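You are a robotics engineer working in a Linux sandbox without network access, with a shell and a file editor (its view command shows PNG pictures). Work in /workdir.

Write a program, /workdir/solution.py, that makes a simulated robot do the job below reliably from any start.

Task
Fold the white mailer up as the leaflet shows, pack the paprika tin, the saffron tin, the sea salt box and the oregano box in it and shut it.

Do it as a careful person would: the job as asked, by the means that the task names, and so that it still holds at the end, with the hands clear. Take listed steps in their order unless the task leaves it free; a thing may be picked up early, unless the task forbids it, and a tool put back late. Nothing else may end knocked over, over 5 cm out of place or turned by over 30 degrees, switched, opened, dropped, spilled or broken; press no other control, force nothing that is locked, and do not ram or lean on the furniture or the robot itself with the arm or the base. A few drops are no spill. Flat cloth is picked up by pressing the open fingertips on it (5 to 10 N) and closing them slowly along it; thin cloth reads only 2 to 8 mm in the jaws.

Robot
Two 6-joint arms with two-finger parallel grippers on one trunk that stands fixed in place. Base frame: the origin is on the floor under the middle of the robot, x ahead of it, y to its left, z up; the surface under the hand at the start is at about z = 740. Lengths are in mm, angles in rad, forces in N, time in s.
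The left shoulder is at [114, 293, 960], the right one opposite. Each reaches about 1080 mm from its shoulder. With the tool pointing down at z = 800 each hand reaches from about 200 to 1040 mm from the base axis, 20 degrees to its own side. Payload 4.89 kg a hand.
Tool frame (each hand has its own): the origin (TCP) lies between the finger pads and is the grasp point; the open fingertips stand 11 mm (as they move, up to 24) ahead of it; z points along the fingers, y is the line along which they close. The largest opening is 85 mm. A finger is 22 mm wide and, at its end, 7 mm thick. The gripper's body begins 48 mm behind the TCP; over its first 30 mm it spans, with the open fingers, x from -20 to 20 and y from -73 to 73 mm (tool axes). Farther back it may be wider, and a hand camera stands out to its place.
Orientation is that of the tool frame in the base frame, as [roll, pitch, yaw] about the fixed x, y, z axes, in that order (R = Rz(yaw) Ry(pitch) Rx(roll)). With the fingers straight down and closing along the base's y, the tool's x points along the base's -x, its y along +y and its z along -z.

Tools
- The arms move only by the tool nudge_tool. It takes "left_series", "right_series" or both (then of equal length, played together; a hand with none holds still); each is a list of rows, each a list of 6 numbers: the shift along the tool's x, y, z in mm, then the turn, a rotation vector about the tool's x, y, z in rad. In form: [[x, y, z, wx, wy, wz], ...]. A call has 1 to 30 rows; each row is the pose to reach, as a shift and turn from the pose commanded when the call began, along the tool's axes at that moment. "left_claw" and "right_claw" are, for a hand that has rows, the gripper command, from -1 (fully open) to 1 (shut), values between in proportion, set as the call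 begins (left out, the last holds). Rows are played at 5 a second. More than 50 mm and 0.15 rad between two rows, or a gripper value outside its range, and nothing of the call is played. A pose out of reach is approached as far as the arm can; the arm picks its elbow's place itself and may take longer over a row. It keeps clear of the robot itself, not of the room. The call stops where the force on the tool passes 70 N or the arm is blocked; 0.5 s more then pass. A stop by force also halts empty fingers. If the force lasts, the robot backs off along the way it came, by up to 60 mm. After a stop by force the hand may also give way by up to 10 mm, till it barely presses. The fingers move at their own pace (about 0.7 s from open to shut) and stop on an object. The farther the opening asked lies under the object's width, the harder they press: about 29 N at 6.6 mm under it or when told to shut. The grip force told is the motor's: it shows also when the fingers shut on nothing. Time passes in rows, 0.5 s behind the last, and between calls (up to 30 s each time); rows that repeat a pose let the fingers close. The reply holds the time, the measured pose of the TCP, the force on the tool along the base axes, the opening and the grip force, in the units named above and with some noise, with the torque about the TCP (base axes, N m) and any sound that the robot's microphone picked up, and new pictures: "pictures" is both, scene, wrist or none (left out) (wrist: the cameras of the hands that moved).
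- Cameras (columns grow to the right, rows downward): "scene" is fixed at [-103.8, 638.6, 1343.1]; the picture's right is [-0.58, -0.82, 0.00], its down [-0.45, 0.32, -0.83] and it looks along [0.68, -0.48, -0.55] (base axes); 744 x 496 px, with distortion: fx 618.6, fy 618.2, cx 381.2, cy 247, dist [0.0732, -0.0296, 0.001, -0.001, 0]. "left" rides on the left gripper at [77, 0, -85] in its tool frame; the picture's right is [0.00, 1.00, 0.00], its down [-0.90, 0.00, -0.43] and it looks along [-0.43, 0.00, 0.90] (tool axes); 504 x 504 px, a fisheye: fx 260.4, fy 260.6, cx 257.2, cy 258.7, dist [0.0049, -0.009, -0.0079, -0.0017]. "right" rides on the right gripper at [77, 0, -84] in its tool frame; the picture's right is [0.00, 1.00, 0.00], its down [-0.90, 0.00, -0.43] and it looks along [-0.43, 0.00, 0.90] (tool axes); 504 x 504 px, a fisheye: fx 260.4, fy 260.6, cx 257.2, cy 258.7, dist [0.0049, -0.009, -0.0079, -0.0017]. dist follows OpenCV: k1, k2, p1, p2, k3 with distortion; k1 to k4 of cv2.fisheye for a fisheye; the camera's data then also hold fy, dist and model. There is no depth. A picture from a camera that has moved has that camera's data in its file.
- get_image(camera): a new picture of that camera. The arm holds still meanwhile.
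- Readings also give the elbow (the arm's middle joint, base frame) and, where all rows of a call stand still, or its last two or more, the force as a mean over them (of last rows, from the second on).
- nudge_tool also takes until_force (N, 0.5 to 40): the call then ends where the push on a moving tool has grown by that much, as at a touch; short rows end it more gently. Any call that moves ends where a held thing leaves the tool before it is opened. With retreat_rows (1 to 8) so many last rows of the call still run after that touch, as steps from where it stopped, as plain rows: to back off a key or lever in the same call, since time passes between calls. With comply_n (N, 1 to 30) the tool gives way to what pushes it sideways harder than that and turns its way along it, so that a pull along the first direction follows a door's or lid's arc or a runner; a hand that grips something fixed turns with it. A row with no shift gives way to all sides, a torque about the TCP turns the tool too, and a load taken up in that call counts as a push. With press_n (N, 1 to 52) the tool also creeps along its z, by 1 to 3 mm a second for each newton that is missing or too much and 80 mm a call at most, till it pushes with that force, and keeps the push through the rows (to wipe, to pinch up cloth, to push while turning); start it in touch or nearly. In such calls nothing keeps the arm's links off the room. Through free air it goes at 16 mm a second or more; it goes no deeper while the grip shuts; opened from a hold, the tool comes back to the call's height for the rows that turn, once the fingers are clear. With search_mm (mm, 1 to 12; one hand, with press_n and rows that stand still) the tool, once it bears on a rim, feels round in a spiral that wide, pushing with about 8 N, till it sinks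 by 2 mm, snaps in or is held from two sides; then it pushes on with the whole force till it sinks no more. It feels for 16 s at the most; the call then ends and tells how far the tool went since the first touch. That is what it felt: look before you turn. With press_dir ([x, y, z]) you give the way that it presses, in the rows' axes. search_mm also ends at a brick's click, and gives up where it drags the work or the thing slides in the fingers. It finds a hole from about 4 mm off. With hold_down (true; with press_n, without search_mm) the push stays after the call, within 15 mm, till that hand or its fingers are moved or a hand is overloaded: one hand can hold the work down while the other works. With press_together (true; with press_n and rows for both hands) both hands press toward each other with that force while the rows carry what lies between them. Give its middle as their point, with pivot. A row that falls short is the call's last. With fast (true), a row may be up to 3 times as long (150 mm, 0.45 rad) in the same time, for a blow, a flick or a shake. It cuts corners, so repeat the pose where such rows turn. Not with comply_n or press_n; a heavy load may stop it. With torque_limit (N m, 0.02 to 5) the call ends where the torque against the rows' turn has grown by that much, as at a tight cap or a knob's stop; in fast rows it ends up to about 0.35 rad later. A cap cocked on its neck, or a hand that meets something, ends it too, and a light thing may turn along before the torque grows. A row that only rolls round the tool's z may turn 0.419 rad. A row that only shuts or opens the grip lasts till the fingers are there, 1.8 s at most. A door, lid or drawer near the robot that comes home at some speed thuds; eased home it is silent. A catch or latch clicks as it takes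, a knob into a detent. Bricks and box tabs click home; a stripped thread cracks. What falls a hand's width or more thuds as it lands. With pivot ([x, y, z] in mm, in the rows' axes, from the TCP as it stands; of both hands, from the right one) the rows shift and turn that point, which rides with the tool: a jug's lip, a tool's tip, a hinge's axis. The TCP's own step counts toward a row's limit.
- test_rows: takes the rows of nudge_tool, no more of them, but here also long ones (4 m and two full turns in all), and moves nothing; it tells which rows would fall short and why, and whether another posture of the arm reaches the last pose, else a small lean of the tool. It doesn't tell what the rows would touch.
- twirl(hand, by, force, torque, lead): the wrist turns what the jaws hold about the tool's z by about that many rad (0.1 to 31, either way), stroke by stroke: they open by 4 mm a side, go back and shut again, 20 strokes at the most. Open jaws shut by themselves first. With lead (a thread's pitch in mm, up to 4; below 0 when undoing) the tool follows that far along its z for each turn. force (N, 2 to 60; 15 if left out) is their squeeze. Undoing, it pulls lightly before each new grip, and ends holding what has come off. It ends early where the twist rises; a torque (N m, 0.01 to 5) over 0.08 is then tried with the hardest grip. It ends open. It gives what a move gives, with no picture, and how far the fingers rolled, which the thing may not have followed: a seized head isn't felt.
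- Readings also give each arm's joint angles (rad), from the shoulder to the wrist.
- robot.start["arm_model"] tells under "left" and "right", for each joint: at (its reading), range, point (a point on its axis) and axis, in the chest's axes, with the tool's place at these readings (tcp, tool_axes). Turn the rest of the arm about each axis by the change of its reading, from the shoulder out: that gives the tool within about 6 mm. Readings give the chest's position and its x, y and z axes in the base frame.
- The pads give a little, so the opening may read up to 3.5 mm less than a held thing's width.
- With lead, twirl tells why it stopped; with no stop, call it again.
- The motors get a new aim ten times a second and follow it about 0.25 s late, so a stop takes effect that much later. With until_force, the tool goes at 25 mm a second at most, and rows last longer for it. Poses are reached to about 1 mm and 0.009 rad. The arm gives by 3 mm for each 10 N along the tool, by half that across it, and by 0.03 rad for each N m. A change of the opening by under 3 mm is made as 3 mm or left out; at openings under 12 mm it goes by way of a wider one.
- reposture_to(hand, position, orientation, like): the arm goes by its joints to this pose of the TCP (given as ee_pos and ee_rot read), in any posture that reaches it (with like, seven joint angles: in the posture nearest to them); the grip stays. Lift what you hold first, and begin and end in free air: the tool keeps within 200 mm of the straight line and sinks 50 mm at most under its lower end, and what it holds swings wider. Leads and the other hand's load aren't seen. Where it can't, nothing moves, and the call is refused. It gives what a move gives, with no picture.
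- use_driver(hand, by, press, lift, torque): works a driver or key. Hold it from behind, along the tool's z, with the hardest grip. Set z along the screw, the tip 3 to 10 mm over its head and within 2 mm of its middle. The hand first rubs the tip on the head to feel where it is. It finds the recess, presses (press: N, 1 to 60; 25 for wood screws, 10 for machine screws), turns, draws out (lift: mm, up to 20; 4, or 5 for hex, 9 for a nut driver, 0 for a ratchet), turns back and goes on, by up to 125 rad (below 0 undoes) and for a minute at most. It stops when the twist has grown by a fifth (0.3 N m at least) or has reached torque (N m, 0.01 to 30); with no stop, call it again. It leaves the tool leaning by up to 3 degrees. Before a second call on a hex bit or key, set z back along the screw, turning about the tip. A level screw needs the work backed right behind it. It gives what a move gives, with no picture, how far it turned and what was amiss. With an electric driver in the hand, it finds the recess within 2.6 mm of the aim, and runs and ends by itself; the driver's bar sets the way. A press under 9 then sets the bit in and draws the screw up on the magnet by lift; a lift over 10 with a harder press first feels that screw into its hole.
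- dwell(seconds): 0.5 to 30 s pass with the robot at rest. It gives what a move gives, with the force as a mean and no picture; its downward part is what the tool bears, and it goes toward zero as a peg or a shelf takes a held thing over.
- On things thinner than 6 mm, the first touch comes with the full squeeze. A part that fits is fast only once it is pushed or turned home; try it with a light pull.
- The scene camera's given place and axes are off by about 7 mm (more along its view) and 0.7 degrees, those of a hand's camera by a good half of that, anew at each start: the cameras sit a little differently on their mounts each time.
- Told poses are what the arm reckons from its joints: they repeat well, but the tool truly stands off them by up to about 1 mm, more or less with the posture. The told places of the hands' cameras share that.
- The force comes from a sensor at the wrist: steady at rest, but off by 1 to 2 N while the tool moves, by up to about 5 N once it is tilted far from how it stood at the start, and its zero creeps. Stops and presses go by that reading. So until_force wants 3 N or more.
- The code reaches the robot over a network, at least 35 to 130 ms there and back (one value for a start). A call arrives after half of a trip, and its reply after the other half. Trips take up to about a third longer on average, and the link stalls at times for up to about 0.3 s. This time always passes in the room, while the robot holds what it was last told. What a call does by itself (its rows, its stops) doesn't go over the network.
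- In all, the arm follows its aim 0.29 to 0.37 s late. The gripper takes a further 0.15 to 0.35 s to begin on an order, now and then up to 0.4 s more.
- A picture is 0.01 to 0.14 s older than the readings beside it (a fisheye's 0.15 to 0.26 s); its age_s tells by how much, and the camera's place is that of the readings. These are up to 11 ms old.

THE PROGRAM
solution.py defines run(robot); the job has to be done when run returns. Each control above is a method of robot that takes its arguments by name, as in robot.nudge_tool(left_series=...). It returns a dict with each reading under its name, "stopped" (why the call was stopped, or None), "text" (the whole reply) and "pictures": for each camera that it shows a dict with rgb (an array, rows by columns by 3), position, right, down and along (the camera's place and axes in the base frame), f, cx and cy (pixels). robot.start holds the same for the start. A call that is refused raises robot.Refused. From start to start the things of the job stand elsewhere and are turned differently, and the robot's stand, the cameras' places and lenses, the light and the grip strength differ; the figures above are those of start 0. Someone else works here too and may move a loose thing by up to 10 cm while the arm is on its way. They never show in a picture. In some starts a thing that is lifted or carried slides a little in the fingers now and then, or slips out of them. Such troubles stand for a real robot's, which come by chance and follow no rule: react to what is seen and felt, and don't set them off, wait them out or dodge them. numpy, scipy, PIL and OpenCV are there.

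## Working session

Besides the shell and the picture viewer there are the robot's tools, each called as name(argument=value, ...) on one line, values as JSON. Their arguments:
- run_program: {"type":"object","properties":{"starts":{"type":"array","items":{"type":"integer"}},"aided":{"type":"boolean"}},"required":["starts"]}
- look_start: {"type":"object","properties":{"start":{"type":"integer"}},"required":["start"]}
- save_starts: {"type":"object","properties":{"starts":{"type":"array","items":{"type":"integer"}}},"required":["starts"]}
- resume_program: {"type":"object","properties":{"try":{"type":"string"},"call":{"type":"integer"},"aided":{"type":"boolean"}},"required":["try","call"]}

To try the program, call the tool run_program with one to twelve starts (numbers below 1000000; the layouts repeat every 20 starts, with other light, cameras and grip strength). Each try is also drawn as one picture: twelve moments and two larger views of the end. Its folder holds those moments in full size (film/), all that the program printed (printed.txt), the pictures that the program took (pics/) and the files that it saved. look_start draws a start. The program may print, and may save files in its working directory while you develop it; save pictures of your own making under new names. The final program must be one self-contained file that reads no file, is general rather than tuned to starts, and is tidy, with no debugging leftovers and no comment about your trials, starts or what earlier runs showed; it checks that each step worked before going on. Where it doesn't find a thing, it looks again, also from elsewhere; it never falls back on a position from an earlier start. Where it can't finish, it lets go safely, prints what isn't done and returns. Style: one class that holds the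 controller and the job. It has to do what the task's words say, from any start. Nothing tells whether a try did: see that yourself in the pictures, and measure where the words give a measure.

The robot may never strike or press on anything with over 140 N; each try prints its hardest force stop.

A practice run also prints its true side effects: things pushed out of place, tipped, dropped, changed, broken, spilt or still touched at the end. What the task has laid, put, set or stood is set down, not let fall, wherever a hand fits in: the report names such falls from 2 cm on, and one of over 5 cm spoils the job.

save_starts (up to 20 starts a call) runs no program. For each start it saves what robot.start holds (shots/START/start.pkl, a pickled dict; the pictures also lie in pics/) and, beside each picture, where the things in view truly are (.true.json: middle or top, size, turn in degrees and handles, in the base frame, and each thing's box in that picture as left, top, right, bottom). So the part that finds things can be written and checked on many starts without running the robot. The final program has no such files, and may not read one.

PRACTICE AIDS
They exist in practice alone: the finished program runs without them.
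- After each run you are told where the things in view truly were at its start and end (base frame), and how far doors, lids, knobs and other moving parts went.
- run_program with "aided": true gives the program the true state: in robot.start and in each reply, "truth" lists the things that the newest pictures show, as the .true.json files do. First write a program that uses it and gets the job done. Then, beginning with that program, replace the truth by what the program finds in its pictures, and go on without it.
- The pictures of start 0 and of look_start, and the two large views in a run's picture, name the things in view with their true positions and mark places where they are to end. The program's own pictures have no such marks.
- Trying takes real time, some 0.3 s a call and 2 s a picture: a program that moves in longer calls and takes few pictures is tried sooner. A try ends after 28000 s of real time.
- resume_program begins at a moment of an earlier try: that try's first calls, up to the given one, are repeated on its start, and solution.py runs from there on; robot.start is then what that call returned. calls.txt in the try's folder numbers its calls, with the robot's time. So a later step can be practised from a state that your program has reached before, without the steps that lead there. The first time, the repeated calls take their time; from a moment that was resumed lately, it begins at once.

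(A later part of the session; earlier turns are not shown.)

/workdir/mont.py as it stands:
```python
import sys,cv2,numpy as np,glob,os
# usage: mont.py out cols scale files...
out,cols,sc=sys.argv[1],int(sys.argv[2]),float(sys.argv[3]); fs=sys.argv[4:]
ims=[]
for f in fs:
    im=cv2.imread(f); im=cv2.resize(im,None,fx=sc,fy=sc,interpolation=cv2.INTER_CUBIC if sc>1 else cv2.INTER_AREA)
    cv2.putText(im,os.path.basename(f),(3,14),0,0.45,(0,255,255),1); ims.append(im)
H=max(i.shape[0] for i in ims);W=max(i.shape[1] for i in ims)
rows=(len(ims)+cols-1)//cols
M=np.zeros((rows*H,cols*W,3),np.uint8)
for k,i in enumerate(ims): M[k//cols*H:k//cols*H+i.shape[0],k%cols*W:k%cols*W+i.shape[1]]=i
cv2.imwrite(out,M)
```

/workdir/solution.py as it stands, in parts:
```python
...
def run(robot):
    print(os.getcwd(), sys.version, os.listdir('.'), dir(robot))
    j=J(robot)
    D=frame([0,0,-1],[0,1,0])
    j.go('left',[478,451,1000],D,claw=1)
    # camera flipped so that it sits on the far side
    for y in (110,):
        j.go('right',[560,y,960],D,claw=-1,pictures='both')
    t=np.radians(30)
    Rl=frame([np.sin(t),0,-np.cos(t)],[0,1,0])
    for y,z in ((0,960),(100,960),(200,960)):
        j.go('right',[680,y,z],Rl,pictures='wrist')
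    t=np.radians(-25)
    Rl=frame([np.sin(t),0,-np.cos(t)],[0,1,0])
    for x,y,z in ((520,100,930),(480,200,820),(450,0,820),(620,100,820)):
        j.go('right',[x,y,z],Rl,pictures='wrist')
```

View /workdir/v/a.png

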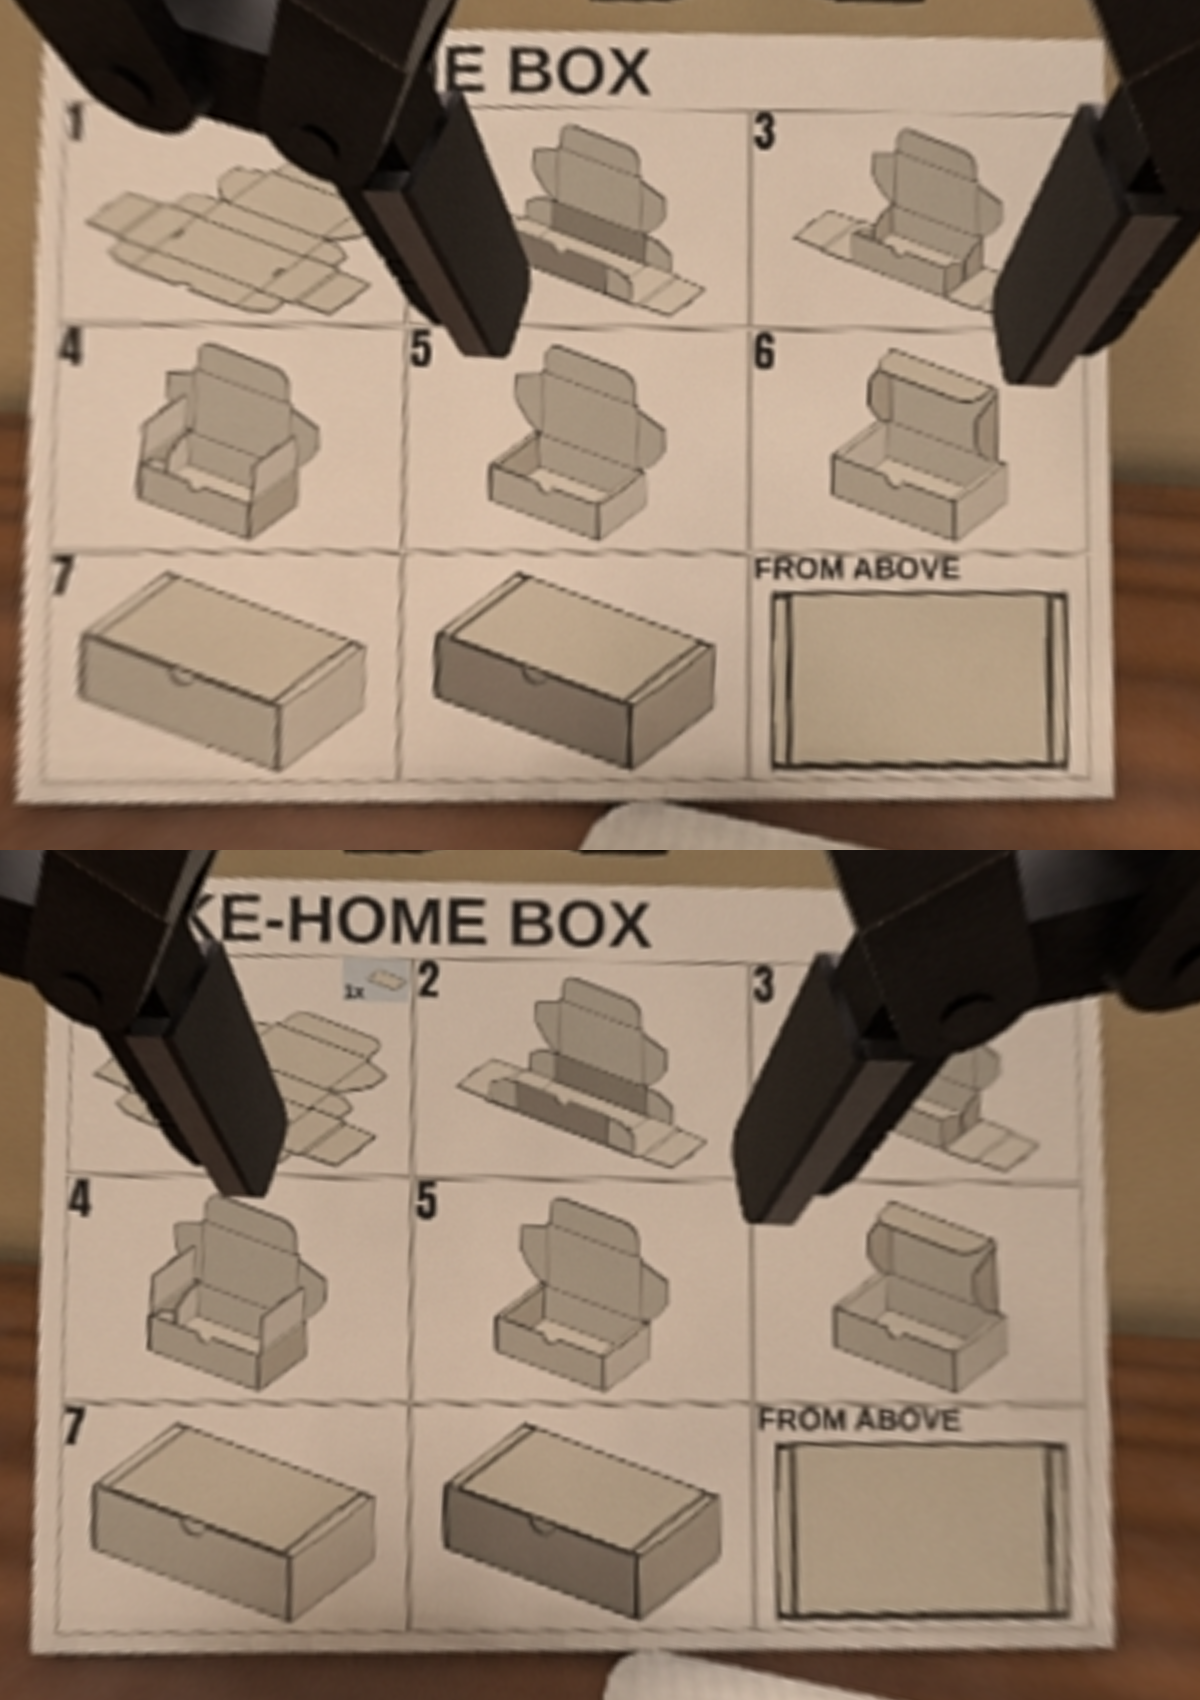

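View /workdir/v/b.png

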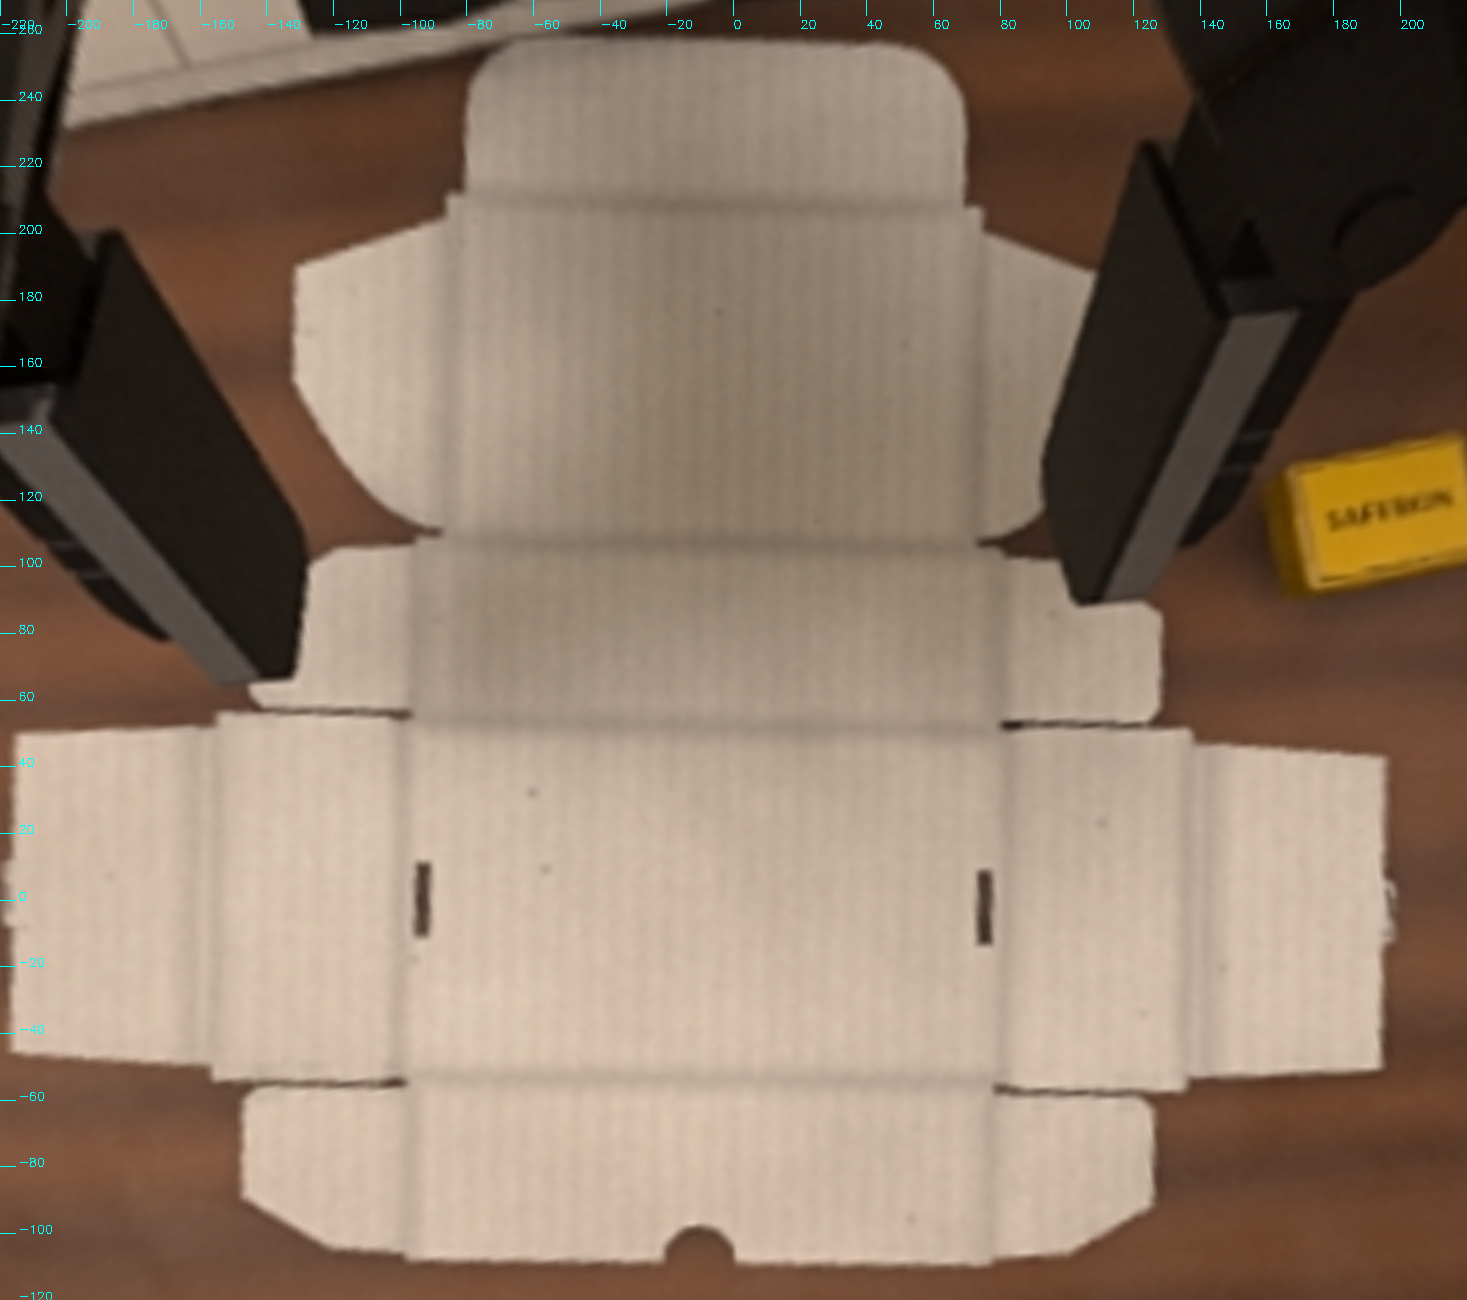

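```bash
cd /workdir; cat > dev.py <<'EOF'
import numpy as np, cv2, os, sys, json
from scipy.spatial.transform import Rotation as Rot
L,R_='left','right'
rad=np.radians
def frame(z, y):
    z=np.array(z,float); z/=np.linalg.norm(z); y=np.array(y,float); y=y-z*(y@z); y/=np.linalg.norm(y)
    return np.column_stack([np.cross(y,z),y,z])
def rot(axis,deg):
    a=np.zeros(3); a['xyz'.index(axis)]=rad(deg); return Rot.from_rotvec(a).as_matrix()
def tiplen(w): return 11+np.sqrt(57.5**2-(w/2-5.7)**2)-44.1
def claw(w): return float(np.clip(1-2*w/85,-1,1))
# tool down in the box frame: camera on the -v side, fingers close along u
D0=frame([0,0,-1],[-1,0,0])
def ori(spin=0,tu=0,tv=0):
    """spin about vertical, then lean the body toward +u by tu and toward +v by tv"""
    return rot('y',tu)@rot('x',-tv)@rot('z',spin)@D0
SH={'left inner wall':'Li','left wall top':'Lt','left outer wall':'Lo','right inner wall':'Ri','right wall top':'Rt','right outer wall':'Ro','front wall':'F','back wall':'B','lid':'lid','tuck flap':'tuck','left front ear':'LFe','right front ear':'RFe','left back ear':'LBe','right back ear':'RBe','left lid wing':'Lw','right lid wing':'Rw'}
class Dev:
    def __init__(s, robot):
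        s.r=robot; s.last=robot.start; s.P={}; s.R={}; s.w={}
        for h in (L,R_): s.sync(h); s.w[h]=s.last[h+'_width']
        s.ang={}; s.z0=740.; s.tb=None
        s.note(s.last); s.setbox()
    def sync(s,h):
        s.P[h]=np.array(s.last[h+'_ee_pos'],float); s.R[h]=Rot.from_euler('xyz',s.last[h+'_ee_rot']).as_matrix()
    def note(s,rep):
        s.last=rep; t=rep.get('truth'); s.fresh={}
        if not t: return
        th=t['things'] if isinstance(t,dict) else t
        s.T={x['name']:x for x in th}
        for x in th:
            n=x['name'].replace('white mailer ','')
            if n in SH: s.ang[SH[n]]=x['now']; s.fresh[SH[n]]=x['now']
            if x['name']=='white mailer': s.tb=x
    def setbox(s,c=None,yaw=None):
        if c is None:
            if s.tb is None: return
            c=s.tb['centre']; yaw=s.tb['yaw']
        s.O=np.array([c[0],c[1],s.z0]); s.B=rot('z',yaw)
    def tip(s,h):
        p=np.array(s.last[h+'_ee_pos']); R=Rot.from_euler('xyz',s.last[h+'_ee_rot']).as_matrix()
        return s.B.T@(p+R[:,2]*tiplen(s.last[h+'_width'])-s.O)
    def cur(s,h):
        return s.B.T@(s.P[h]+s.R[h][:,2]*tiplen(s.w[h])-s.O), s.B.T@s.R[h]
    def show(s,tag=''):
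        o=f"{tag:10s}t={s.last['time_s']:.0f}"
        for h in (L,R_):
            f=s.last.get(h+'_mean force',s.last[h+'_force'])
            o+=f" {h[0].upper()} {np.round(s.tip(h),1).tolist()} F{np.round(s.B.T@f,1).tolist()} w{s.last[h+'_width']:.0f}"
        if s.last.get('stopped'): o+=' STOP:'+str(s.last['stopped'])
        for l in s.last['text'].split('\n'):
            if not l.startswith(('left_','right_','time_s','chest','left joints','right joints')): o+=' |'+l[:200]
        if s.fresh: o+='\n      '+' '.join(f'{k}={s.fresh[k]:.0f}' for k in SH.values() if k in s.fresh and abs(s.fresh[k])>=0.5)+f" box={s.tb['centre']},{s.tb['yaw']},{s.tb['tilt']}"
        print(o)
    def move(s,left=None,right=None,wl=None,wr=None,v=30,wv=0.12,hold=1,tag='',quiet=False,**kw):
        """each hand: (tip,R) or list of them, in the box frame"""
        W={}
        for h,way,w in ((L,left,wl),(R_,right,wr)):
            if w is not None:
                if way is None: 
                    p=s.B.T@(s.P[h]+s.R[h][:,2]*tiplen(w)-s.O); way=(p,s.B.T@s.R[h])
                s.w[h]=w; kw[h+'_claw']=claw(w)
            if way is None: continue
            if isinstance(way,tuple): way=[way]
            W[h]=[(s.P[h],s.R[h])]+[(s.O+s.B@(np.array(p,float)-R[:,2]*tiplen(s.w[h])),s.B@R) for p,R in way]
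        m=max(len(x) for x in W.values())
        for h in W: W[h]+= [W[h][-1]]*(m-len(W[h]))
        rows={h:[] for h in W}
        for i in range(m-1):
            n=1; seg={}
            for h in W:
                (p0,R0),(p1,R1)=W[h][i],W[h][i+1]; w=Rot.from_matrix(R0.T@R1).as_rotvec(); seg[h]=(p0,R0,p1-p0,w)
                n=max(n,int(np.ceil(max(np.linalg.norm(p1-p0)/v,np.linalg.norm(w)/wv))))
            for h,(p0,R0,d,w) in seg.items():
                for k in range(1,n+1): rows[h].append((p0+d*k/n,R0@Rot.from_rotvec(w*k/n).as_matrix()))
        for h in rows: rows[h]+=[rows[h][-1]]*hold
        N=len(next(iter(rows.values()))); pics=kw.pop('pictures',None)
        for a in range(0,N,30):
            args=dict(kw)
            for h in rows:
                args[h+'_series']=[[float(x) for x in np.r_[s.R[h].T@(p-s.P[h]),Rot.from_matrix(s.R[h].T@R).as_rotvec()]] for p,R in rows[h][a:a+30]]
            if pics and a+30>=N: args['pictures']=pics
            s.note(s.r.nudge_tool(**args))
            for h in rows:
                s.P[h],s.R[h]=rows[h][a:a+30][-1]
                if s.last['stopped'] or 'press_n' in kw or 'comply_n' in kw: s.sync(h)
            if s.last['stopped']: break
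        if not quiet: s.show(tag)
        return s.last
    def rel(s,h,d,**kw):
        p,R=s.cur(h); return s.move(**{h:(p+np.array(d,float),R)},**kw)
    def look(s,*cams,tag='look'):
        out=[]
        for c in cams:
            rep=s.r.get_image(camera=c); keep=s.last; s.note(rep); out.append(rep)
            if 'left_ee_pos' not in rep: s.last=keep
            print(tag,c,' '.join(f'{k}={s.fresh[k]:.0f}' for k in SH.values() if k in s.fresh), s.tb['centre'],s.tb['yaw'],s.tb['tilt'])
        return out
EOF
cat > mk.sh <<'EOF'
#!/bin/bash
cat /workdir/dev.py - > /workdir/solution.py
EOF
chmod +x mk.sh; ./mk.sh <<'EOF'
def run(robot):
    s=Dev(robot); print(type(robot.start['truth']), str(robot.start['truth'])[:300])
    A=ori(0,-25,10); Bq=ori(0,0,-10)
    s.move(left=([-50,15,60],A),right=([50,-115,60],Bq),wl=0,wr=0,pictures='both')
    s.move(left=([-50,15,10],A),right=([50,-115,10],Bq))
    s.rel(L,[0,0,-15],v=1,until_force=4,tag='touchL')
    print(s.last['text'])
    s.rel(L,[0,0,0],hold=4,press_n=15,hold_down=True,tag='press')
    print(s.last['text'])
    s.rel(R_,[0,0,-15],v=1,until_force=3,tag='touchR')
    s.rel(R_,[0,0,0],hold=3)
    s.rel(R_,[0,0,0.5],hold=3)
    s.rel(R_,[0,0,0.5],hold=3,pictures='both')
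EOF
```

```text
(no output)
```

run_program(starts=[5], aided=true)

```text
start 5: the program ran to its end; ended at 16 s after 8 calls; force stops 0; side effects: kit box is still touched; picture: runs/003_start5/film.png
truly, at the start (base frame, mm): white mailer middle [484.0, -52.0, 741.0], turned -105.0 degrees; paprika tin middle [471.0, 355.0, 749.0], turned -150.0 degrees; white mailer inside top [488.0, -53.0, 743.0], turned -105.0 degrees; saffron tin middle [396.0, -334.0, 748.0], turned -162.0 degrees; sea salt box middle [498.0, -296.0, 749.0], turned -43.0 degrees; oregano box middle [620.0, 182.0, 749.0], turned -131.0 degrees; white mailer left inner wall middle [529.0, 115.0, 741.0], turned to -0.0 degrees (shut 90.0, open 0.0); white mailer left wall top middle [522.0, 87.0, 741.0], turned to -0.0 degrees (shut 90.0, open 0.0); white mailer left outer wall middle [514.0, 59.0, 741.0], turned to -0.0 degrees (shut 90.0, open 0.0); white mailer left front ear middle [438.0, 71.0, 741.0], turned to -0.0 degrees (shut 90.0, open 0.0); white mailer left back ear middle [586.0, 31.0, 741.0], turned to 0.0 degrees (shut 90.0, open 0.0); white mailer left lid wing middle [659.0, 0.0, 741.0], turned to 0.0 degrees (shut 90.0, open 0.0); white mailer front wall middle [409.0, -32.0, 741.0], turned to 0.0 degrees (shut 90.0, open 0.0); white mailer back wall middle [560.0, -73.0, 741.0], turned to -0.0 degrees (shut 90.0, open 0.0); white mailer lid middle [633.0, -93.0, 741.0], turned to -0.0 degrees (shut 90.0, open 0.0); white mailer right lid wing middle [609.0, -186.0, 741.0], turned to 0.0 degrees (shut 90.0, open 0.0)
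truly, at the end (base frame, mm): white mailer middle [484.0, -53.0, 741.0], turned -105.0 degrees; white mailer inside top [488.0, -54.0, 743.0], turned -105.0 degrees; saffron tin middle [396.0, -334.0, 748.0], turned -162.0 degrees; sea salt box middle [498.0, -296.0, 749.0], turned -43.0 degrees; oregano box middle [620.0, 182.0, 749.0], turned -131.0 degrees; white mailer left outer wall middle [514.0, 58.0, 741.0], turned to 0.0 degrees (shut 90.0, open 0.0); white mailer front wall middle [409.0, -33.0, 742.0], turned to 0.0 degrees (shut 90.0, open 0.0); white mailer right front ear middle [382.0, -136.0, 742.0], turned to -0.0 degrees (shut 90.0, open 0.0); white mailer left back ear middle [586.0, 31.0, 741.0], turned to 0.0 degrees (shut 90.0, open 0.0); white mailer back wall middle [560.0, -73.0, 741.0], turned to 0.0 degrees (shut 90.0, open 0.0); white mailer left wall top middle [522.0, 87.0, 742.0], turned to -0.0 degrees (shut 90.0, open 0.0); white mailer left front ear middle [438.0, 71.0, 742.0], turned to 0.0 degrees (shut 90.0, open 0.0); white mailer left inner wall middle [530.0, 115.0, 742.0], turned to -0.0 degrees (shut 90.0, open 0.0); white mailer right outer wall middle [454.0, -164.0, 742.0], turned to 0.0 degrees (shut 90.0, open 0.0); white mailer left lid wing middle [659.0, 0.0, 742.0], turned to 0.0 degrees (shut 90.0, open 0.0); white mailer lid middle [633.0, -93.0, 742.0], turned to -0.0 degrees (shut 90.0, open 0.0)
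truly, parts that move: white mailer left inner wall turns from 90 (shut) to 0 (open) degrees: -0 at the start, -0 to -0 on the way, -0 at the end; white mailer left wall top turns from 90 (shut) to 0 (open) degrees: -0 at the start, -0 to -0 on the way, -0 at the end; white mailer left outer wall turns from 90 (shut) to 0 (open) degrees: -0 at the start, -0 to -0 on the way, 0 at the end; white mailer left front ear turns from 90 (shut) to 0 (open) degrees: -0 at the start, -0 to -0 on the way, 0 at the end; white mailer left back ear turns from 90 (shut) to 0 (open) degrees: 0 at the start, 0 to 0 on the way, 0 at the end; white mailer left lid wing turns from 90 (shut) to 0 (open) degrees: 0 at the start, 0 to 0 on the way, 0 at the end; white mailer front wall turns from 90 (shut) to 0 (open) degrees: 0 at the start, 0 to 0 on the way, 0 at the end; white mailer back wall turns from 90 (shut) to 0 (open) degrees: -0 at the start, -0 to -0 on the way, 0 at the end
69.8, 773.6]
right_ee_rot: [-3.142, 0.176, 2.878]
right_force: [0.3, 0.2, 0.0]
right_wrist_torque: [-0.04, 0.04, 0.01]
right_width: 0.0
right_grip_force: 24.3
right_joint angles: [0.648, 0.374, 0.0, 2.328, 2.81, 1.709, 0.904]
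right_elbow: [178.9, -321.1, 1355.9]
left joints allow a turn about the tool's z of: [2.967, -2.967]
chest position: [0.0, 0.2, 959.9]
chest axes: [[1.0, 0.0, 0.0], [0.0, 1.0, 0.0], [0.0, 0.0, 1.0]]
stopped in row 9 (left hand): the force on the tool changed by as much as was asked; the commanded pose now lies on the row's line, as far along as the tool got
press     t=9 L [-49.1, 15.8, 4.6] F[-4.8, -2.1, 11.9] w0 R [50.3, -115.2, 10.0] F[-0.4, 0.4, -0.2] w0
       box=[484.0, -53.0, 741.0],-105.0,0
time_s: 9.3
left_ee_pos: [518.5, 0.0, 766.1]
left_ee_rot: [-2.698, -0.152, 2.809]
left_force: [-0.8, 5.9, 14.1]
left_mean force: [-0.82, 5.21, 11.92]
left_still pressing with: 15
left_wrist_torque: [-0.12, 0.02, 0.04]
left_width: 0.0
left_grip_force: 26.0
left_joint angles: [0.349, 0.649, 0.0, 1.799, 2.304, 1.126, 0.016]
left_elbow: [299.1, 325.9, 1298.2]
right_ee_pos: [355.6, -69.7, 773.7]
right_ee_rot: [-3.142, 0.176, 2.878]
right_force: [0.6, 0.4, 0.0]
right_mean force: [0.53, 0.31, -0.21]
right_wrist_torque: [-0.06, 0.07, 0.0]
right_width: 0.0
right_grip_force: 24.3
right_joint angles: [0.648, 0.374, 0.0, 2.328, 2.81, 1.709, 0.904]
right_elbow: [178.9, -321.1, 1355.9]
left joints allow a turn about the tool's z of: [2.967, -2.967]
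chest position: [-0.2, 0.3, 959.9]
chest axes: [[1.0, 0.0, 0.0003], [0.0, 1.0, -0.0001], [-0.0003, 0.0001, 1.0]]
touchR    t=12 L [-49.0, 15.9, 4.6] F[-5.2, -2.6, 14.3] w0 R [50.5, -115.1, 1.6] F[-0.7, 1.0, -0.1] w0 STOP:stopped in row 11 (right hand): the force on the tool changed by as much as was asked; the commanded pose now lies on the row's line, as far along as the tool got |stopped in row 11 (right hand): the force on the tool changed by as much as was asked; the commanded pose now lies on the row's line, as far along as the tool got
       box=[484.0, -53.0, 741.0],-105.0,0
          t=14 L [-48.9, 15.9, 4.6] F[-4.9, -2.3, 14.2] w0 R [50.5, -115.0, 1.8] F[-0.8, 0.8, -0.0] w0
       box=[484.0, -53.0, 741.0],-105.0,0
          t=15 L [-48.9, 16.0, 4.6] F[-4.8, -2.2, 14.2] w0 R [50.5, -115.0, 1.8] F[-0.8, 0.8, 0.0] w0
       box=[484.0, -53.0, 741.0],-105.0,0
          t=16 L [-48.8, 16.0, 4.6] F[-4.7, -2.1, 14.1] w0 R [50.2, -115.2, 3.2] F[-0.7, 0.3, -0.2] w0
       box=[484.0, -53.0, 741.0],-105.0,0
```

```bash
cd /workdir; head -c 1800 runs/003_start5/printed.txt; cd runs/003_start5/pics; ls; python3 ../../../mont.py ../../../v/a.png 2 1.3 $(ls *.png | tail -3)
```

```text
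<class 'list'> [{'name': 'white mailer', 'centre': [484.0, -52.0, 741.0], 'size': [176.0, 103.0, 3.0], 'yaw': -105.0, 'tilt': 0, 'foot_top_z': [740.0, 743.0]}, {'name': 'paprika tin', 'centre': [471.0, 355.0, 749.0], 'size': [64.0, 40.0, 19.0], 'yaw': -150.0, 'tilt': 0, 'foot_top_z': [740.0, 759.0]}, {'name': 'whi
          t=4 L [-49.4, 15.2, 59.8] F[-1.3, 0.1, 0.6] w0 R [50.5, -115.1, 60.0] F[-0.3, 0.0, -0.1] w0
       box=[484.0, -52.0, 741.0],-105.0,0
          t=5 L [-49.4, 15.7, 9.8] F[-0.6, -0.2, 0.0] w0 R [50.4, -115.0, 9.9] F[-0.4, 0.4, -0.1] w0
       box=[484.0, -52.0, 741.0],-105.0,0
touchL    t=8 L [-49.2, 15.6, 5.9] F[-0.8, -0.1, 1.5] w0 R [50.4, -115.1, 9.9] F[-0.3, 0.2, 0.0] w0 STOP:stopped in row 9 (left hand): the force on the tool changed by as much as was asked; the commanded pose now lies on the row's line, as far along as the tool got |stopped in row 9 (left hand): the force on the tool changed by as much as was asked; the commanded pose now lies on the row's line, as far along as the tool got
       box=[484.0, -52.0, 741.0],-105.0,0
time_s: 7.7
left_ee_pos: [518.4, 0.1, 767.4]
left_ee_rot: [-2.699, -0.157, 2.807]
left_force: [0.1, 0.8, 1.5]
left_wrist_torque: [-0.18, 0.05, 0.05]
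left_width: 0.0
left_grip_force: 26.1
left_joint angles: [0.347, 0.648, 0.0, 1.798, 2.293, 1.126, 0.014]
left_elbow: [299.0, 326.1, 1299.1]
right_ee_pos: [355.7, -69.8, 773.6]
right_ee_rot: [-3.142, 0.176, 2.878]
right_force: [0.3, 0.2, 0.0]
right_wrist_torque: [-0.04, 0.04, 0.01]
right_width: 0.0
right_grip_force: 24.3
right_joint angles: [0.648, 0.374, 0.0, 2.328, 2.81, 1.709, 0.904]
right_elbow: [178.9, -321.1, 1355.9]
left joints allow a turn about the tool's z of: [2.967, -2.967]
chest position: [0.0, 0.2, 959.9]
chest axes: [[1.0, 0.0, 0.0], [0.0, 1.0, 0.0], [0.0, 0000_left.json
000_left.png
000_right.json
000_right.png
000_scene.json
000_scene.png
001_left.json
001_left.png
001_right.json
001_right.png
001_scene.json
001_scene.png
010_right.json
010_right.png
010_scene.json
010_scene.png
```

View /workdir/runs/003_start5/film.png

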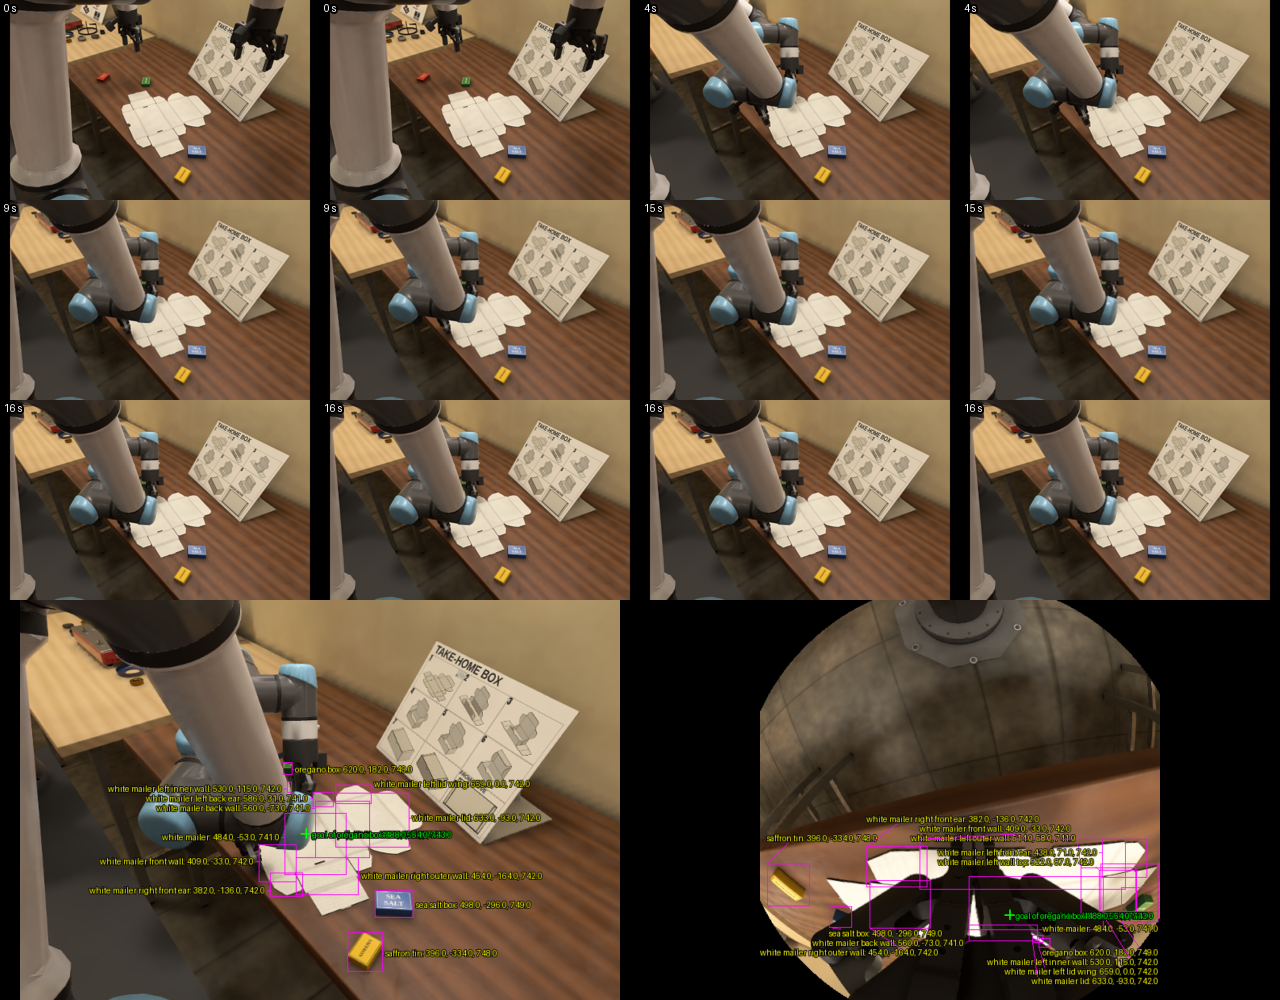

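```bash
cd /workdir; python3 - <<'EOF'
import re
t=open('dev.py').read()
t=t.replace("""o+=' STOP:'+str(s.last['stopped'])""","""o+=' STOP:'+str(s.last['stopped'])[:90]""").replace("('left_','right_','time_s',","('stopped in','left_','right_','time_s',")
open('dev.py','w').write(t)
EOF
./mk.sh <<'EOF'
def run(robot):
    s=Dev(robot); s.setbox([484,-52.5],-105)
    Bq=ori(0,0,-10)
    s.move(right=([50,-112,2.2],Bq),hold=2)
    s.rel(R_,[0,15,0],v=1,until_force=4,tag='edge')
    p=s.tip(R_); print(p)
    s.rel(R_,[0,1,0],hold=3,tag='pre')
    p0=s.cur(R_)[0]
    for a in (3,6,10,15,20,30):
        q=p0+np.array([0,52*(1-np.cos(rad(a))),52*np.sin(rad(a))])
        s.move(right=(q,Bq),v=3,hold=2,pictures='wrist',tag=f'a{a}')
EOF
```

```text
(no output)
```

resume_program(try="003_start5", call=8, aided=true)

```text
start 5: the program ran to its end; ended at 31 s after 9 calls; force stops 0; side effects: kit box is still touched; picture: runs/004_start5/film.png
truly, at the start (base frame, mm): white mailer middle [484.0, -52.0, 741.0], turned -105.0 degrees; paprika tin middle [471.0, 355.0, 749.0], turned -150.0 degrees; white mailer inside top [488.0, -53.0, 743.0], turned -105.0 degrees; saffron tin middle [396.0, -334.0, 748.0], turned -162.0 degrees; sea salt box middle [498.0, -296.0, 749.0], turned -43.0 degrees; oregano box middle [620.0, 182.0, 749.0], turned -131.0 degrees; white mailer left inner wall middle [529.0, 115.0, 741.0], turned to -0.0 degrees (shut 90.0, open 0.0); white mailer left wall top middle [522.0, 87.0, 741.0], turned to -0.0 degrees (shut 90.0, open 0.0); white mailer left outer wall middle [514.0, 59.0, 741.0], turned to -0.0 degrees (shut 90.0, open 0.0); white mailer left front ear middle [438.0, 71.0, 741.0], turned to -0.0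 degrees (shut 90.0, open 0.0); white mailer left back ear middle [586.0, 31.0, 741.0], turned to 0.0 degrees (shut 90.0, open 0.0); white mailer left lid wing middle [659.0, 0.0, 741.0], turned to 0.0 degrees (shut 90.0, open 0.0); white mailer front wall middle [409.0, -32.0, 741.0], turned to 0.0 degrees (shut 90.0, open 0.0); white mailer back wall middle [560.0, -73.0, 741.0], turned to -0.0 degrees (shut 90.0, open 0.0); white mailer lid middle [633.0, -93.0, 741.0], turned to -0.0 degrees (shut 90.0, open 0.0); white mailer right lid wing middle [609.0, -186.0, 741.0], turned to 0.0 degrees (shut 90.0, open 0.0)
truly, at the end (base frame, mm): white mailer middle [484.0, -53.0, 741.0], turned -105.0 degrees; paprika tin middle [471.0, 355.0, 749.0], turned -150.0 degrees; white mailer inside top [488.0, -54.0, 743.0], turned -105.0 degrees; saffron tin middle [396.0, -334.0, 748.0], turned -162.0 degrees; sea salt box middle [498.0, -296.0, 749.0], turned -43.0 degrees; oregano box middle [620.0, 182.0, 749.0], turned -131.0 degrees; white mailer left outer wall middle [514.0, 58.0, 741.0], turned to 0.0 degrees (shut 90.0, open 0.0); white mailer front wall middle [409.0, -33.0, 742.0], turned to 0.0 degrees (shut 90.0, open 0.0); white mailer left back ear middle [586.0, 30.0, 741.0], turned to 0.0 degrees (shut 90.0, open 0.0); white mailer right front ear middle [382.0, -137.0, 742.0], turned to -0.0 degrees (shut 90.0, open 0.0); white mailer back wall middle [560.0, -73.0, 741.0], turned to 0.0 degrees (shut 90.0, open 0.0); white mailer left wall top middle [522.0, 87.0, 742.0], turned to -0.0 degrees (shut 90.0, open 0.0); white mailer left front ear middle [438.0, 70.0, 742.0], turned to 0.0 degrees (shut 90.0, open 0.0); white mailer left inner wall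 middle [530.0, 115.0, 742.0], turned to -0.0 degrees (shut 90.0, open 0.0); white mailer right outer wall middle [454.0, -164.0, 742.0], turned to 0.0 degrees (shut 90.0, open 0.0); white mailer left lid wing middle [659.0, -1.0, 742.0], turned to 0.0 degrees (shut 90.0, open 0.0)
truly, parts that move: white mailer left inner wall turns from 90 (shut) to 0 (open) degrees: -0 at the start, -0 to -0 on the way, -0 at the end; white mailer left wall top turns from 90 (shut) to 0 (open) degrees: -0 at the start, -0 to -0 on the way, -0 at the end; white mailer left outer wall turns from 90 (shut) to 0 (open) degrees: -0 at the start, -0 to -0 on the way, 0 at the end; white mailer left front ear turns from 90 (shut) to 0 (open) degrees: -0 at the start, -0 to -0 on the way, 0 at the end; white mailer left back ear turns from 90 (shut) to 0 (open) degrees: 0 at the start, 0 to 0 on the way, 0 at the end; white mailer left lid wing turns from 90 (shut) to 0 (open) degrees: 0 at the start, 0 to 0 on the way, 0 at the end; white mailer front wall turns from 90 (shut) to 0 (open) degrees: 0 at the start, 0 to 0 on the way, 0 at the end; white mailer back wall turns from 90 (shut) to 0 (open) degrees: -0 at the start, -0 to -0 on the way, 0 at the end
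          t=18 L [-49.5, 15.7, 4.8] F[-4.6, -2.1, 14.1] w0 R [50.0, -112.2, 1.9] F[-0.6, 0.4, -0.1] w0
       box=[484.0, -53.0, 741.0],-105.0,0
edge      t=20 L [-49.4, 15.8, 4.8] F[-4.3, -1.6, 14.0] w0 R [49.9, -104.5, 2.7] F[-0.5, 0.7, -0.1] w0 STOP:stopped in row 11 (right hand): the force on the tool changed by as much as was asked; the
       box=[484.0, -53.0, 741.0],-105.0,0
[  49.92762303 -104.45770752    2.65577873]
pre       t=22 L [-49.4, 15.8, 4.8] F[-4.2, -1.8, 13.9] w0 R [50.2, -104.2, 2.6] F[-1.2, -1.1, 2.0] w0
       box=[484.0, -53.0, 741.0],-105.0,0
a3        t=23 L [-49.3, 15.8, 4.8] F[-4.1, -1.8, 14.0] w0 R [50.0, -103.3, 4.7] F[-0.5, 0.1, -0.7] w0
       box=[484.0, -53.0, 741.0],-105.0,0
a6        t=24 L [-49.3, 15.8, 4.7] F[-4.0, -1.8, 14.0] w0 R [50.0, -103.6, 6.9] F[-0.5, 0.3, 0.0] w0
       box=[484.0, -53.0, 741.0],-105.0,0
a10       t=26 L [-49.3, 15.8, 4.7] F[-4.0, -1.7, 14.0] w0 R [49.6, -102.7, 11.3] F[-0.5, 0.1, 0.1] w0
       box=[484.0, -53.0, 741.0],-105.0,0
a15       t=28 L [-49.1, 15.8, 4.7] F[-3.9, -1.7, 14.0] w0 R [49.9, -102.2, 15.5] F[-0.7, 0.5, -0.6] w0
       box=[484.0, -53.0, 741.0],-105.0,0
a20       t=29 L [-49.2, 15.9, 4.7] F[-4.1, -1.0, 14.6] w0 R [49.8, -99.9, 19.9] F[-0.4, 0.3, -0.8] w0
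       box=[484.0, -53.0, 741.0],-105.0,0
a30       t=31 L [-49.2, 15.9, 4.7] F[-4.2, -0.5, 14.7] w0 R [50.5, -96.2, 28.4] F[-0.6, 0.3, -0.2] w0
       box=[484.0, -53.0, 741.0],-105.0,0
```

```bash
cd /workdir; ./mk.sh <<'EOF'
def run(robot):
    s=Dev(robot); s.setbox([484,-52.5],-105)
    Bq=ori(0,0,0)
    s.move(right=[([50,-122,6],Bq),([50,-122,3],Bq)],hold=2)
    s.rel(R_,[0,0,-6],v=0.5,until_force=3,tag='table')
    s.rel(R_,[0,0,0.3],hold=2,tag='table')
    s.rel(R_,[0,15,0],v=1,until_force=4,tag='edge')
    s.rel(R_,[0,1,0],hold=3,tag='pre')
    p0=s.cur(R_)[0]
    for a in (3,6,10,15,20,30):
        q=p0+np.array([0,52*(1-np.cos(rad(a))),52*np.sin(rad(a))])
        s.move(right=(q,Bq),v=3,hold=2,pictures='wrist',tag=f'a{a}')
EOF
```

```text
(no output)
```

resume_program(try="003_start5", call=8, aided=true)

```text
start 5: the program ran to its end; ended at 35 s after 11 calls; force stops 0; side effects: kit box is still touched; picture: runs/005_start5/film.png
truly, at the start (base frame, mm): white mailer middle [484.0, -52.0, 741.0], turned -105.0 degrees; paprika tin middle [471.0, 355.0, 749.0], turned -150.0 degrees; white mailer inside top [488.0, -53.0, 743.0], turned -105.0 degrees; saffron tin middle [396.0, -334.0, 748.0], turned -162.0 degrees; sea salt box middle [498.0, -296.0, 749.0], turned -43.0 degrees; oregano box middle [620.0, 182.0, 749.0], turned -131.0 degrees; white mailer left inner wall middle [529.0, 115.0, 741.0], turned to -0.0 degrees (shut 90.0, open 0.0); white mailer left wall top middle [522.0, 87.0, 741.0], turned to -0.0 degrees (shut 90.0, open 0.0); white mailer left outer wall middle [514.0, 59.0, 741.0], turned to -0.0 degrees (shut 90.0, open 0.0); white mailer left front ear middle [438.0, 71.0, 741.0],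 turned to -0.0 degrees (shut 90.0, open 0.0); white mailer left back ear middle [586.0, 31.0, 741.0], turned to 0.0 degrees (shut 90.0, open 0.0); white mailer left lid wing middle [659.0, 0.0, 741.0], turned to 0.0 degrees (shut 90.0, open 0.0); white mailer front wall middle [409.0, -32.0, 741.0], turned to 0.0 degrees (shut 90.0, open 0.0); white mailer back wall middle [560.0, -73.0, 741.0], turned to -0.0 degrees (shut 90.0, open 0.0); white mailer lid middle [633.0, -93.0, 741.0], turned to -0.0 degrees (shut 90.0, open 0.0); white mailer right lid wing middle [609.0, -186.0, 741.0], turned to 0.0 degrees (shut 90.0, open 0.0)
truly, at the end (base frame, mm): white mailer middle [485.0, -54.0, 741.0], turned -105.0 degrees; white mailer inside top [489.0, -55.0, 743.0], turned -105.0 degrees; saffron tin middle [396.0, -334.0, 748.0], turned -162.0 degrees; sea salt box middle [498.0, -296.0, 749.0], turned -43.0 degrees; oregano box middle [620.0, 182.0, 749.0], turned -131.0 degrees; white mailer left outer wall middle [514.0, 57.0, 741.0], turned to 0.0 degrees (shut 90.0, open 0.0); white mailer front wall middle [410.0, -34.0, 742.0], turned to 1.2 degrees (shut 90.0, open 0.0); white mailer left back ear middle [586.0, 31.0, 742.0], turned to 0.0 degrees (shut 90.0, open 0.0); white mailer right front ear middle [384.0, -138.0, 742.0], turned to -0.0 degrees (shut 90.0, open 0.0); white mailer back wall middle [561.0, -74.0, 741.0], turned to 0.0 degrees (shut 90.0, open 0.0); white mailer left wall top middle [521.0, 86.0, 742.0], turned to -0.0 degrees (shut 90.0, open 0.0); white mailer left front ear middle [438.0, 69.0, 742.0], turned to 0.0 degrees (shut 90.0, open 0.0); white mailer left inner wall middle [529.0, 114.0, 742.0], turned to -0.0 degrees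 (shut 90.0, open 0.0); white mailer right outer wall middle [456.0, -165.0, 742.0], turned to 0.0 degrees (shut 90.0, open 0.0); white mailer left lid wing middle [659.0, 0.0, 742.0], turned to 0.0 degrees (shut 90.0, open 0.0); white mailer lid middle [635.0, -93.0, 742.0], turned to -0.0 degrees (shut 90.0, open 0.0)
truly, parts that move: white mailer left inner wall turns from 90 (shut) to 0 (open) degrees: -0 at the start, -0 to -0 on the way, -0 at the end; white mailer left wall top turns from 90 (shut) to 0 (open) degrees: -0 at the start, -0 to -0 on the way, -0 at the end; white mailer left outer wall turns from 90 (shut) to 0 (open) degrees: -0 at the start, -0 to -0 on the way, 0 at the end; white mailer left front ear turns from 90 (shut) to 0 (open) degrees: -0 at the start, -0 to -0 on the way, 0 at the end; white mailer left back ear turns from 90 (shut) to 0 (open) degrees: 0 at the start, 0 to 0 on the way, 0 at the end; white mailer left lid wing turns from 90 (shut) to 0 (open) degrees: 0 at the start, 0 to 0 on the way, 0 at the end; white mailer front wall turns from 90 (shut) to 0 (open) degrees: 0 at the start, 0 to 2.1 on the way, 1.2 at the end; white mailer back wall turns from 90 (shut) to 0 (open) degrees: -0 at the start, -0 to -0 on the way, 0 at the end
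          t=18 L [-49.5, 15.7, 4.8] F[-4.5, -2.2, 14.1] w0 R [49.8, -121.8, 3.2] F[-0.7, 0.2, -0.3] w0
       box=[484.0, -53.0, 741.0],-105.0,0
table     t=20 L [-49.4, 15.8, 4.8] F[-4.4, -1.9, 14.2] w0 R [50.2, -122.3, -0.2] F[-0.7, 0.1, -0.3] w0 STOP:stopped in row 9 (right hand): the force on the tool changed by as much as was asked; the 
       box=[484.0, -53.0, 741.0],-105.0,0
table     t=22 L [-49.4, 15.8, 4.8] F[-4.2, -1.9, 14.0] w0 R [50.1, -122.3, -0.1] F[-0.5, 0.0, -0.2] w0
       box=[484.0, -53.0, 741.0],-105.0,0
edge      t=24 L [-49.2, 16.0, 4.7] F[-4.2, -0.4, 14.7] w0 R [50.4, -114.3, 0.7] F[-0.7, -0.3, -0.2] w0 STOP:stopped in row 10 (right hand): the force on the tool changed by as much as was asked; the
       box=[485.0, -53.0, 741.0],-105.0,0
pre       t=26 L [-49.1, 16.1, 4.7] F[-4.1, -0.1, 14.3] w0 R [49.9, -114.1, -0.1] F[-0.4, -2.7, 0.5] w0
       box=[485.0, -53.0, 741.0],-105.0,0
a3        t=27 L [-49.0, 16.1, 4.7] F[-3.8, 0.2, 14.3] w0 R [49.8, -113.7, 2.8] F[-0.1, -1.9, -0.9] w0
      F=2 box=[485.0, -54.0, 741.0],-105.0,0
a6        t=28 L [-49.0, 16.1, 4.5] F[-4.0, -0.1, 14.5] w0 R [50.0, -112.8, 5.0] F[-0.1, -1.4, -0.5] w0
      F=1 box=[485.0, -54.0, 741.0],-105.0,0
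a10       t=30 L [-48.9, 16.2, 4.5] F[-4.2, -0.4, 14.7] w0 R [49.9, -113.1, 8.5] F[-0.2, 0.2, -0.2] w0
      F=1 box=[485.0, -54.0, 741.0],-105.0,0
a15       t=31 L [-48.9, 16.2, 4.5] F[-4.1, -0.4, 14.7] w0 R [49.4, -111.4, 13.5] F[-0.1, 0.4, -0.2] w0
      F=1 box=[485.0, -54.0, 741.0],-105.0,0
a20       t=33 L [-48.9, 16.2, 4.5] F[-4.0, -0.4, 14.7] w0 R [50.3, -110.0, 17.9] F[-0.0, -0.0, -0.4] w0
      F=1 box=[485.0, -54.0, 741.0],-105.0,0
a30       t=35 L [-48.9, 16.2, 4.5] F[-3.9, -0.3, 14.7] w0 R [50.3, -106.6, 26.1] F[-0.2, -0.1, -0.6] w0
      F=1 box=[485.0, -54.0, 741.0],-105.0,0
```

```bash
cd /workdir; python3 - <<'EOF'
t=open('dev.py').read()
t+='''    def press(s,h,n,d=(0,0,-1),way=None,hold=4,**kw):
        p,R=s.cur(h)
        return s.move(**{h:way if way is not None else (p,R)},hold=hold,press_n=n,press_dir=[float(x) for x in R.T@np.array(d,float)],**kw)
'''
open('dev.py','w').write(t)
EOF
./mk.sh <<'EOF'
def run(robot):
    s=Dev(robot); s.setbox([484,-52.5],-105)
    A=ori(0,-30,15); Bq=ori(0,0,0)
    s.rel(L,[0,0,10])
    s.move(left=([20,10,14],A),right=[([25,-122,6],Bq),([25,-122,3],Bq)],hold=2)
    s.rel(L,[0,0,-15],v=1,until_force=4,tag='touchL')
    s.press(L,20,hold_down=True,hold=8)
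    s.rel(R_,[0,0,-6],v=0.5,until_force=3,tag='table')
    s.rel(R_,[0,15,0],v=1,until_force=4,tag='edge')
    s.press(R_,7,(0,1,0),hold=6,tag='pre')
    for a in (3,3,3,3,4,4):
        p,Q=s.cur(R_)
        s.press(R_,7,(0,1,0),way=(p+[0,0,a],Q),v=1,hold=2,pictures='wrist',tag=f'a{a}')
EOF
```

```text
(no output)
```

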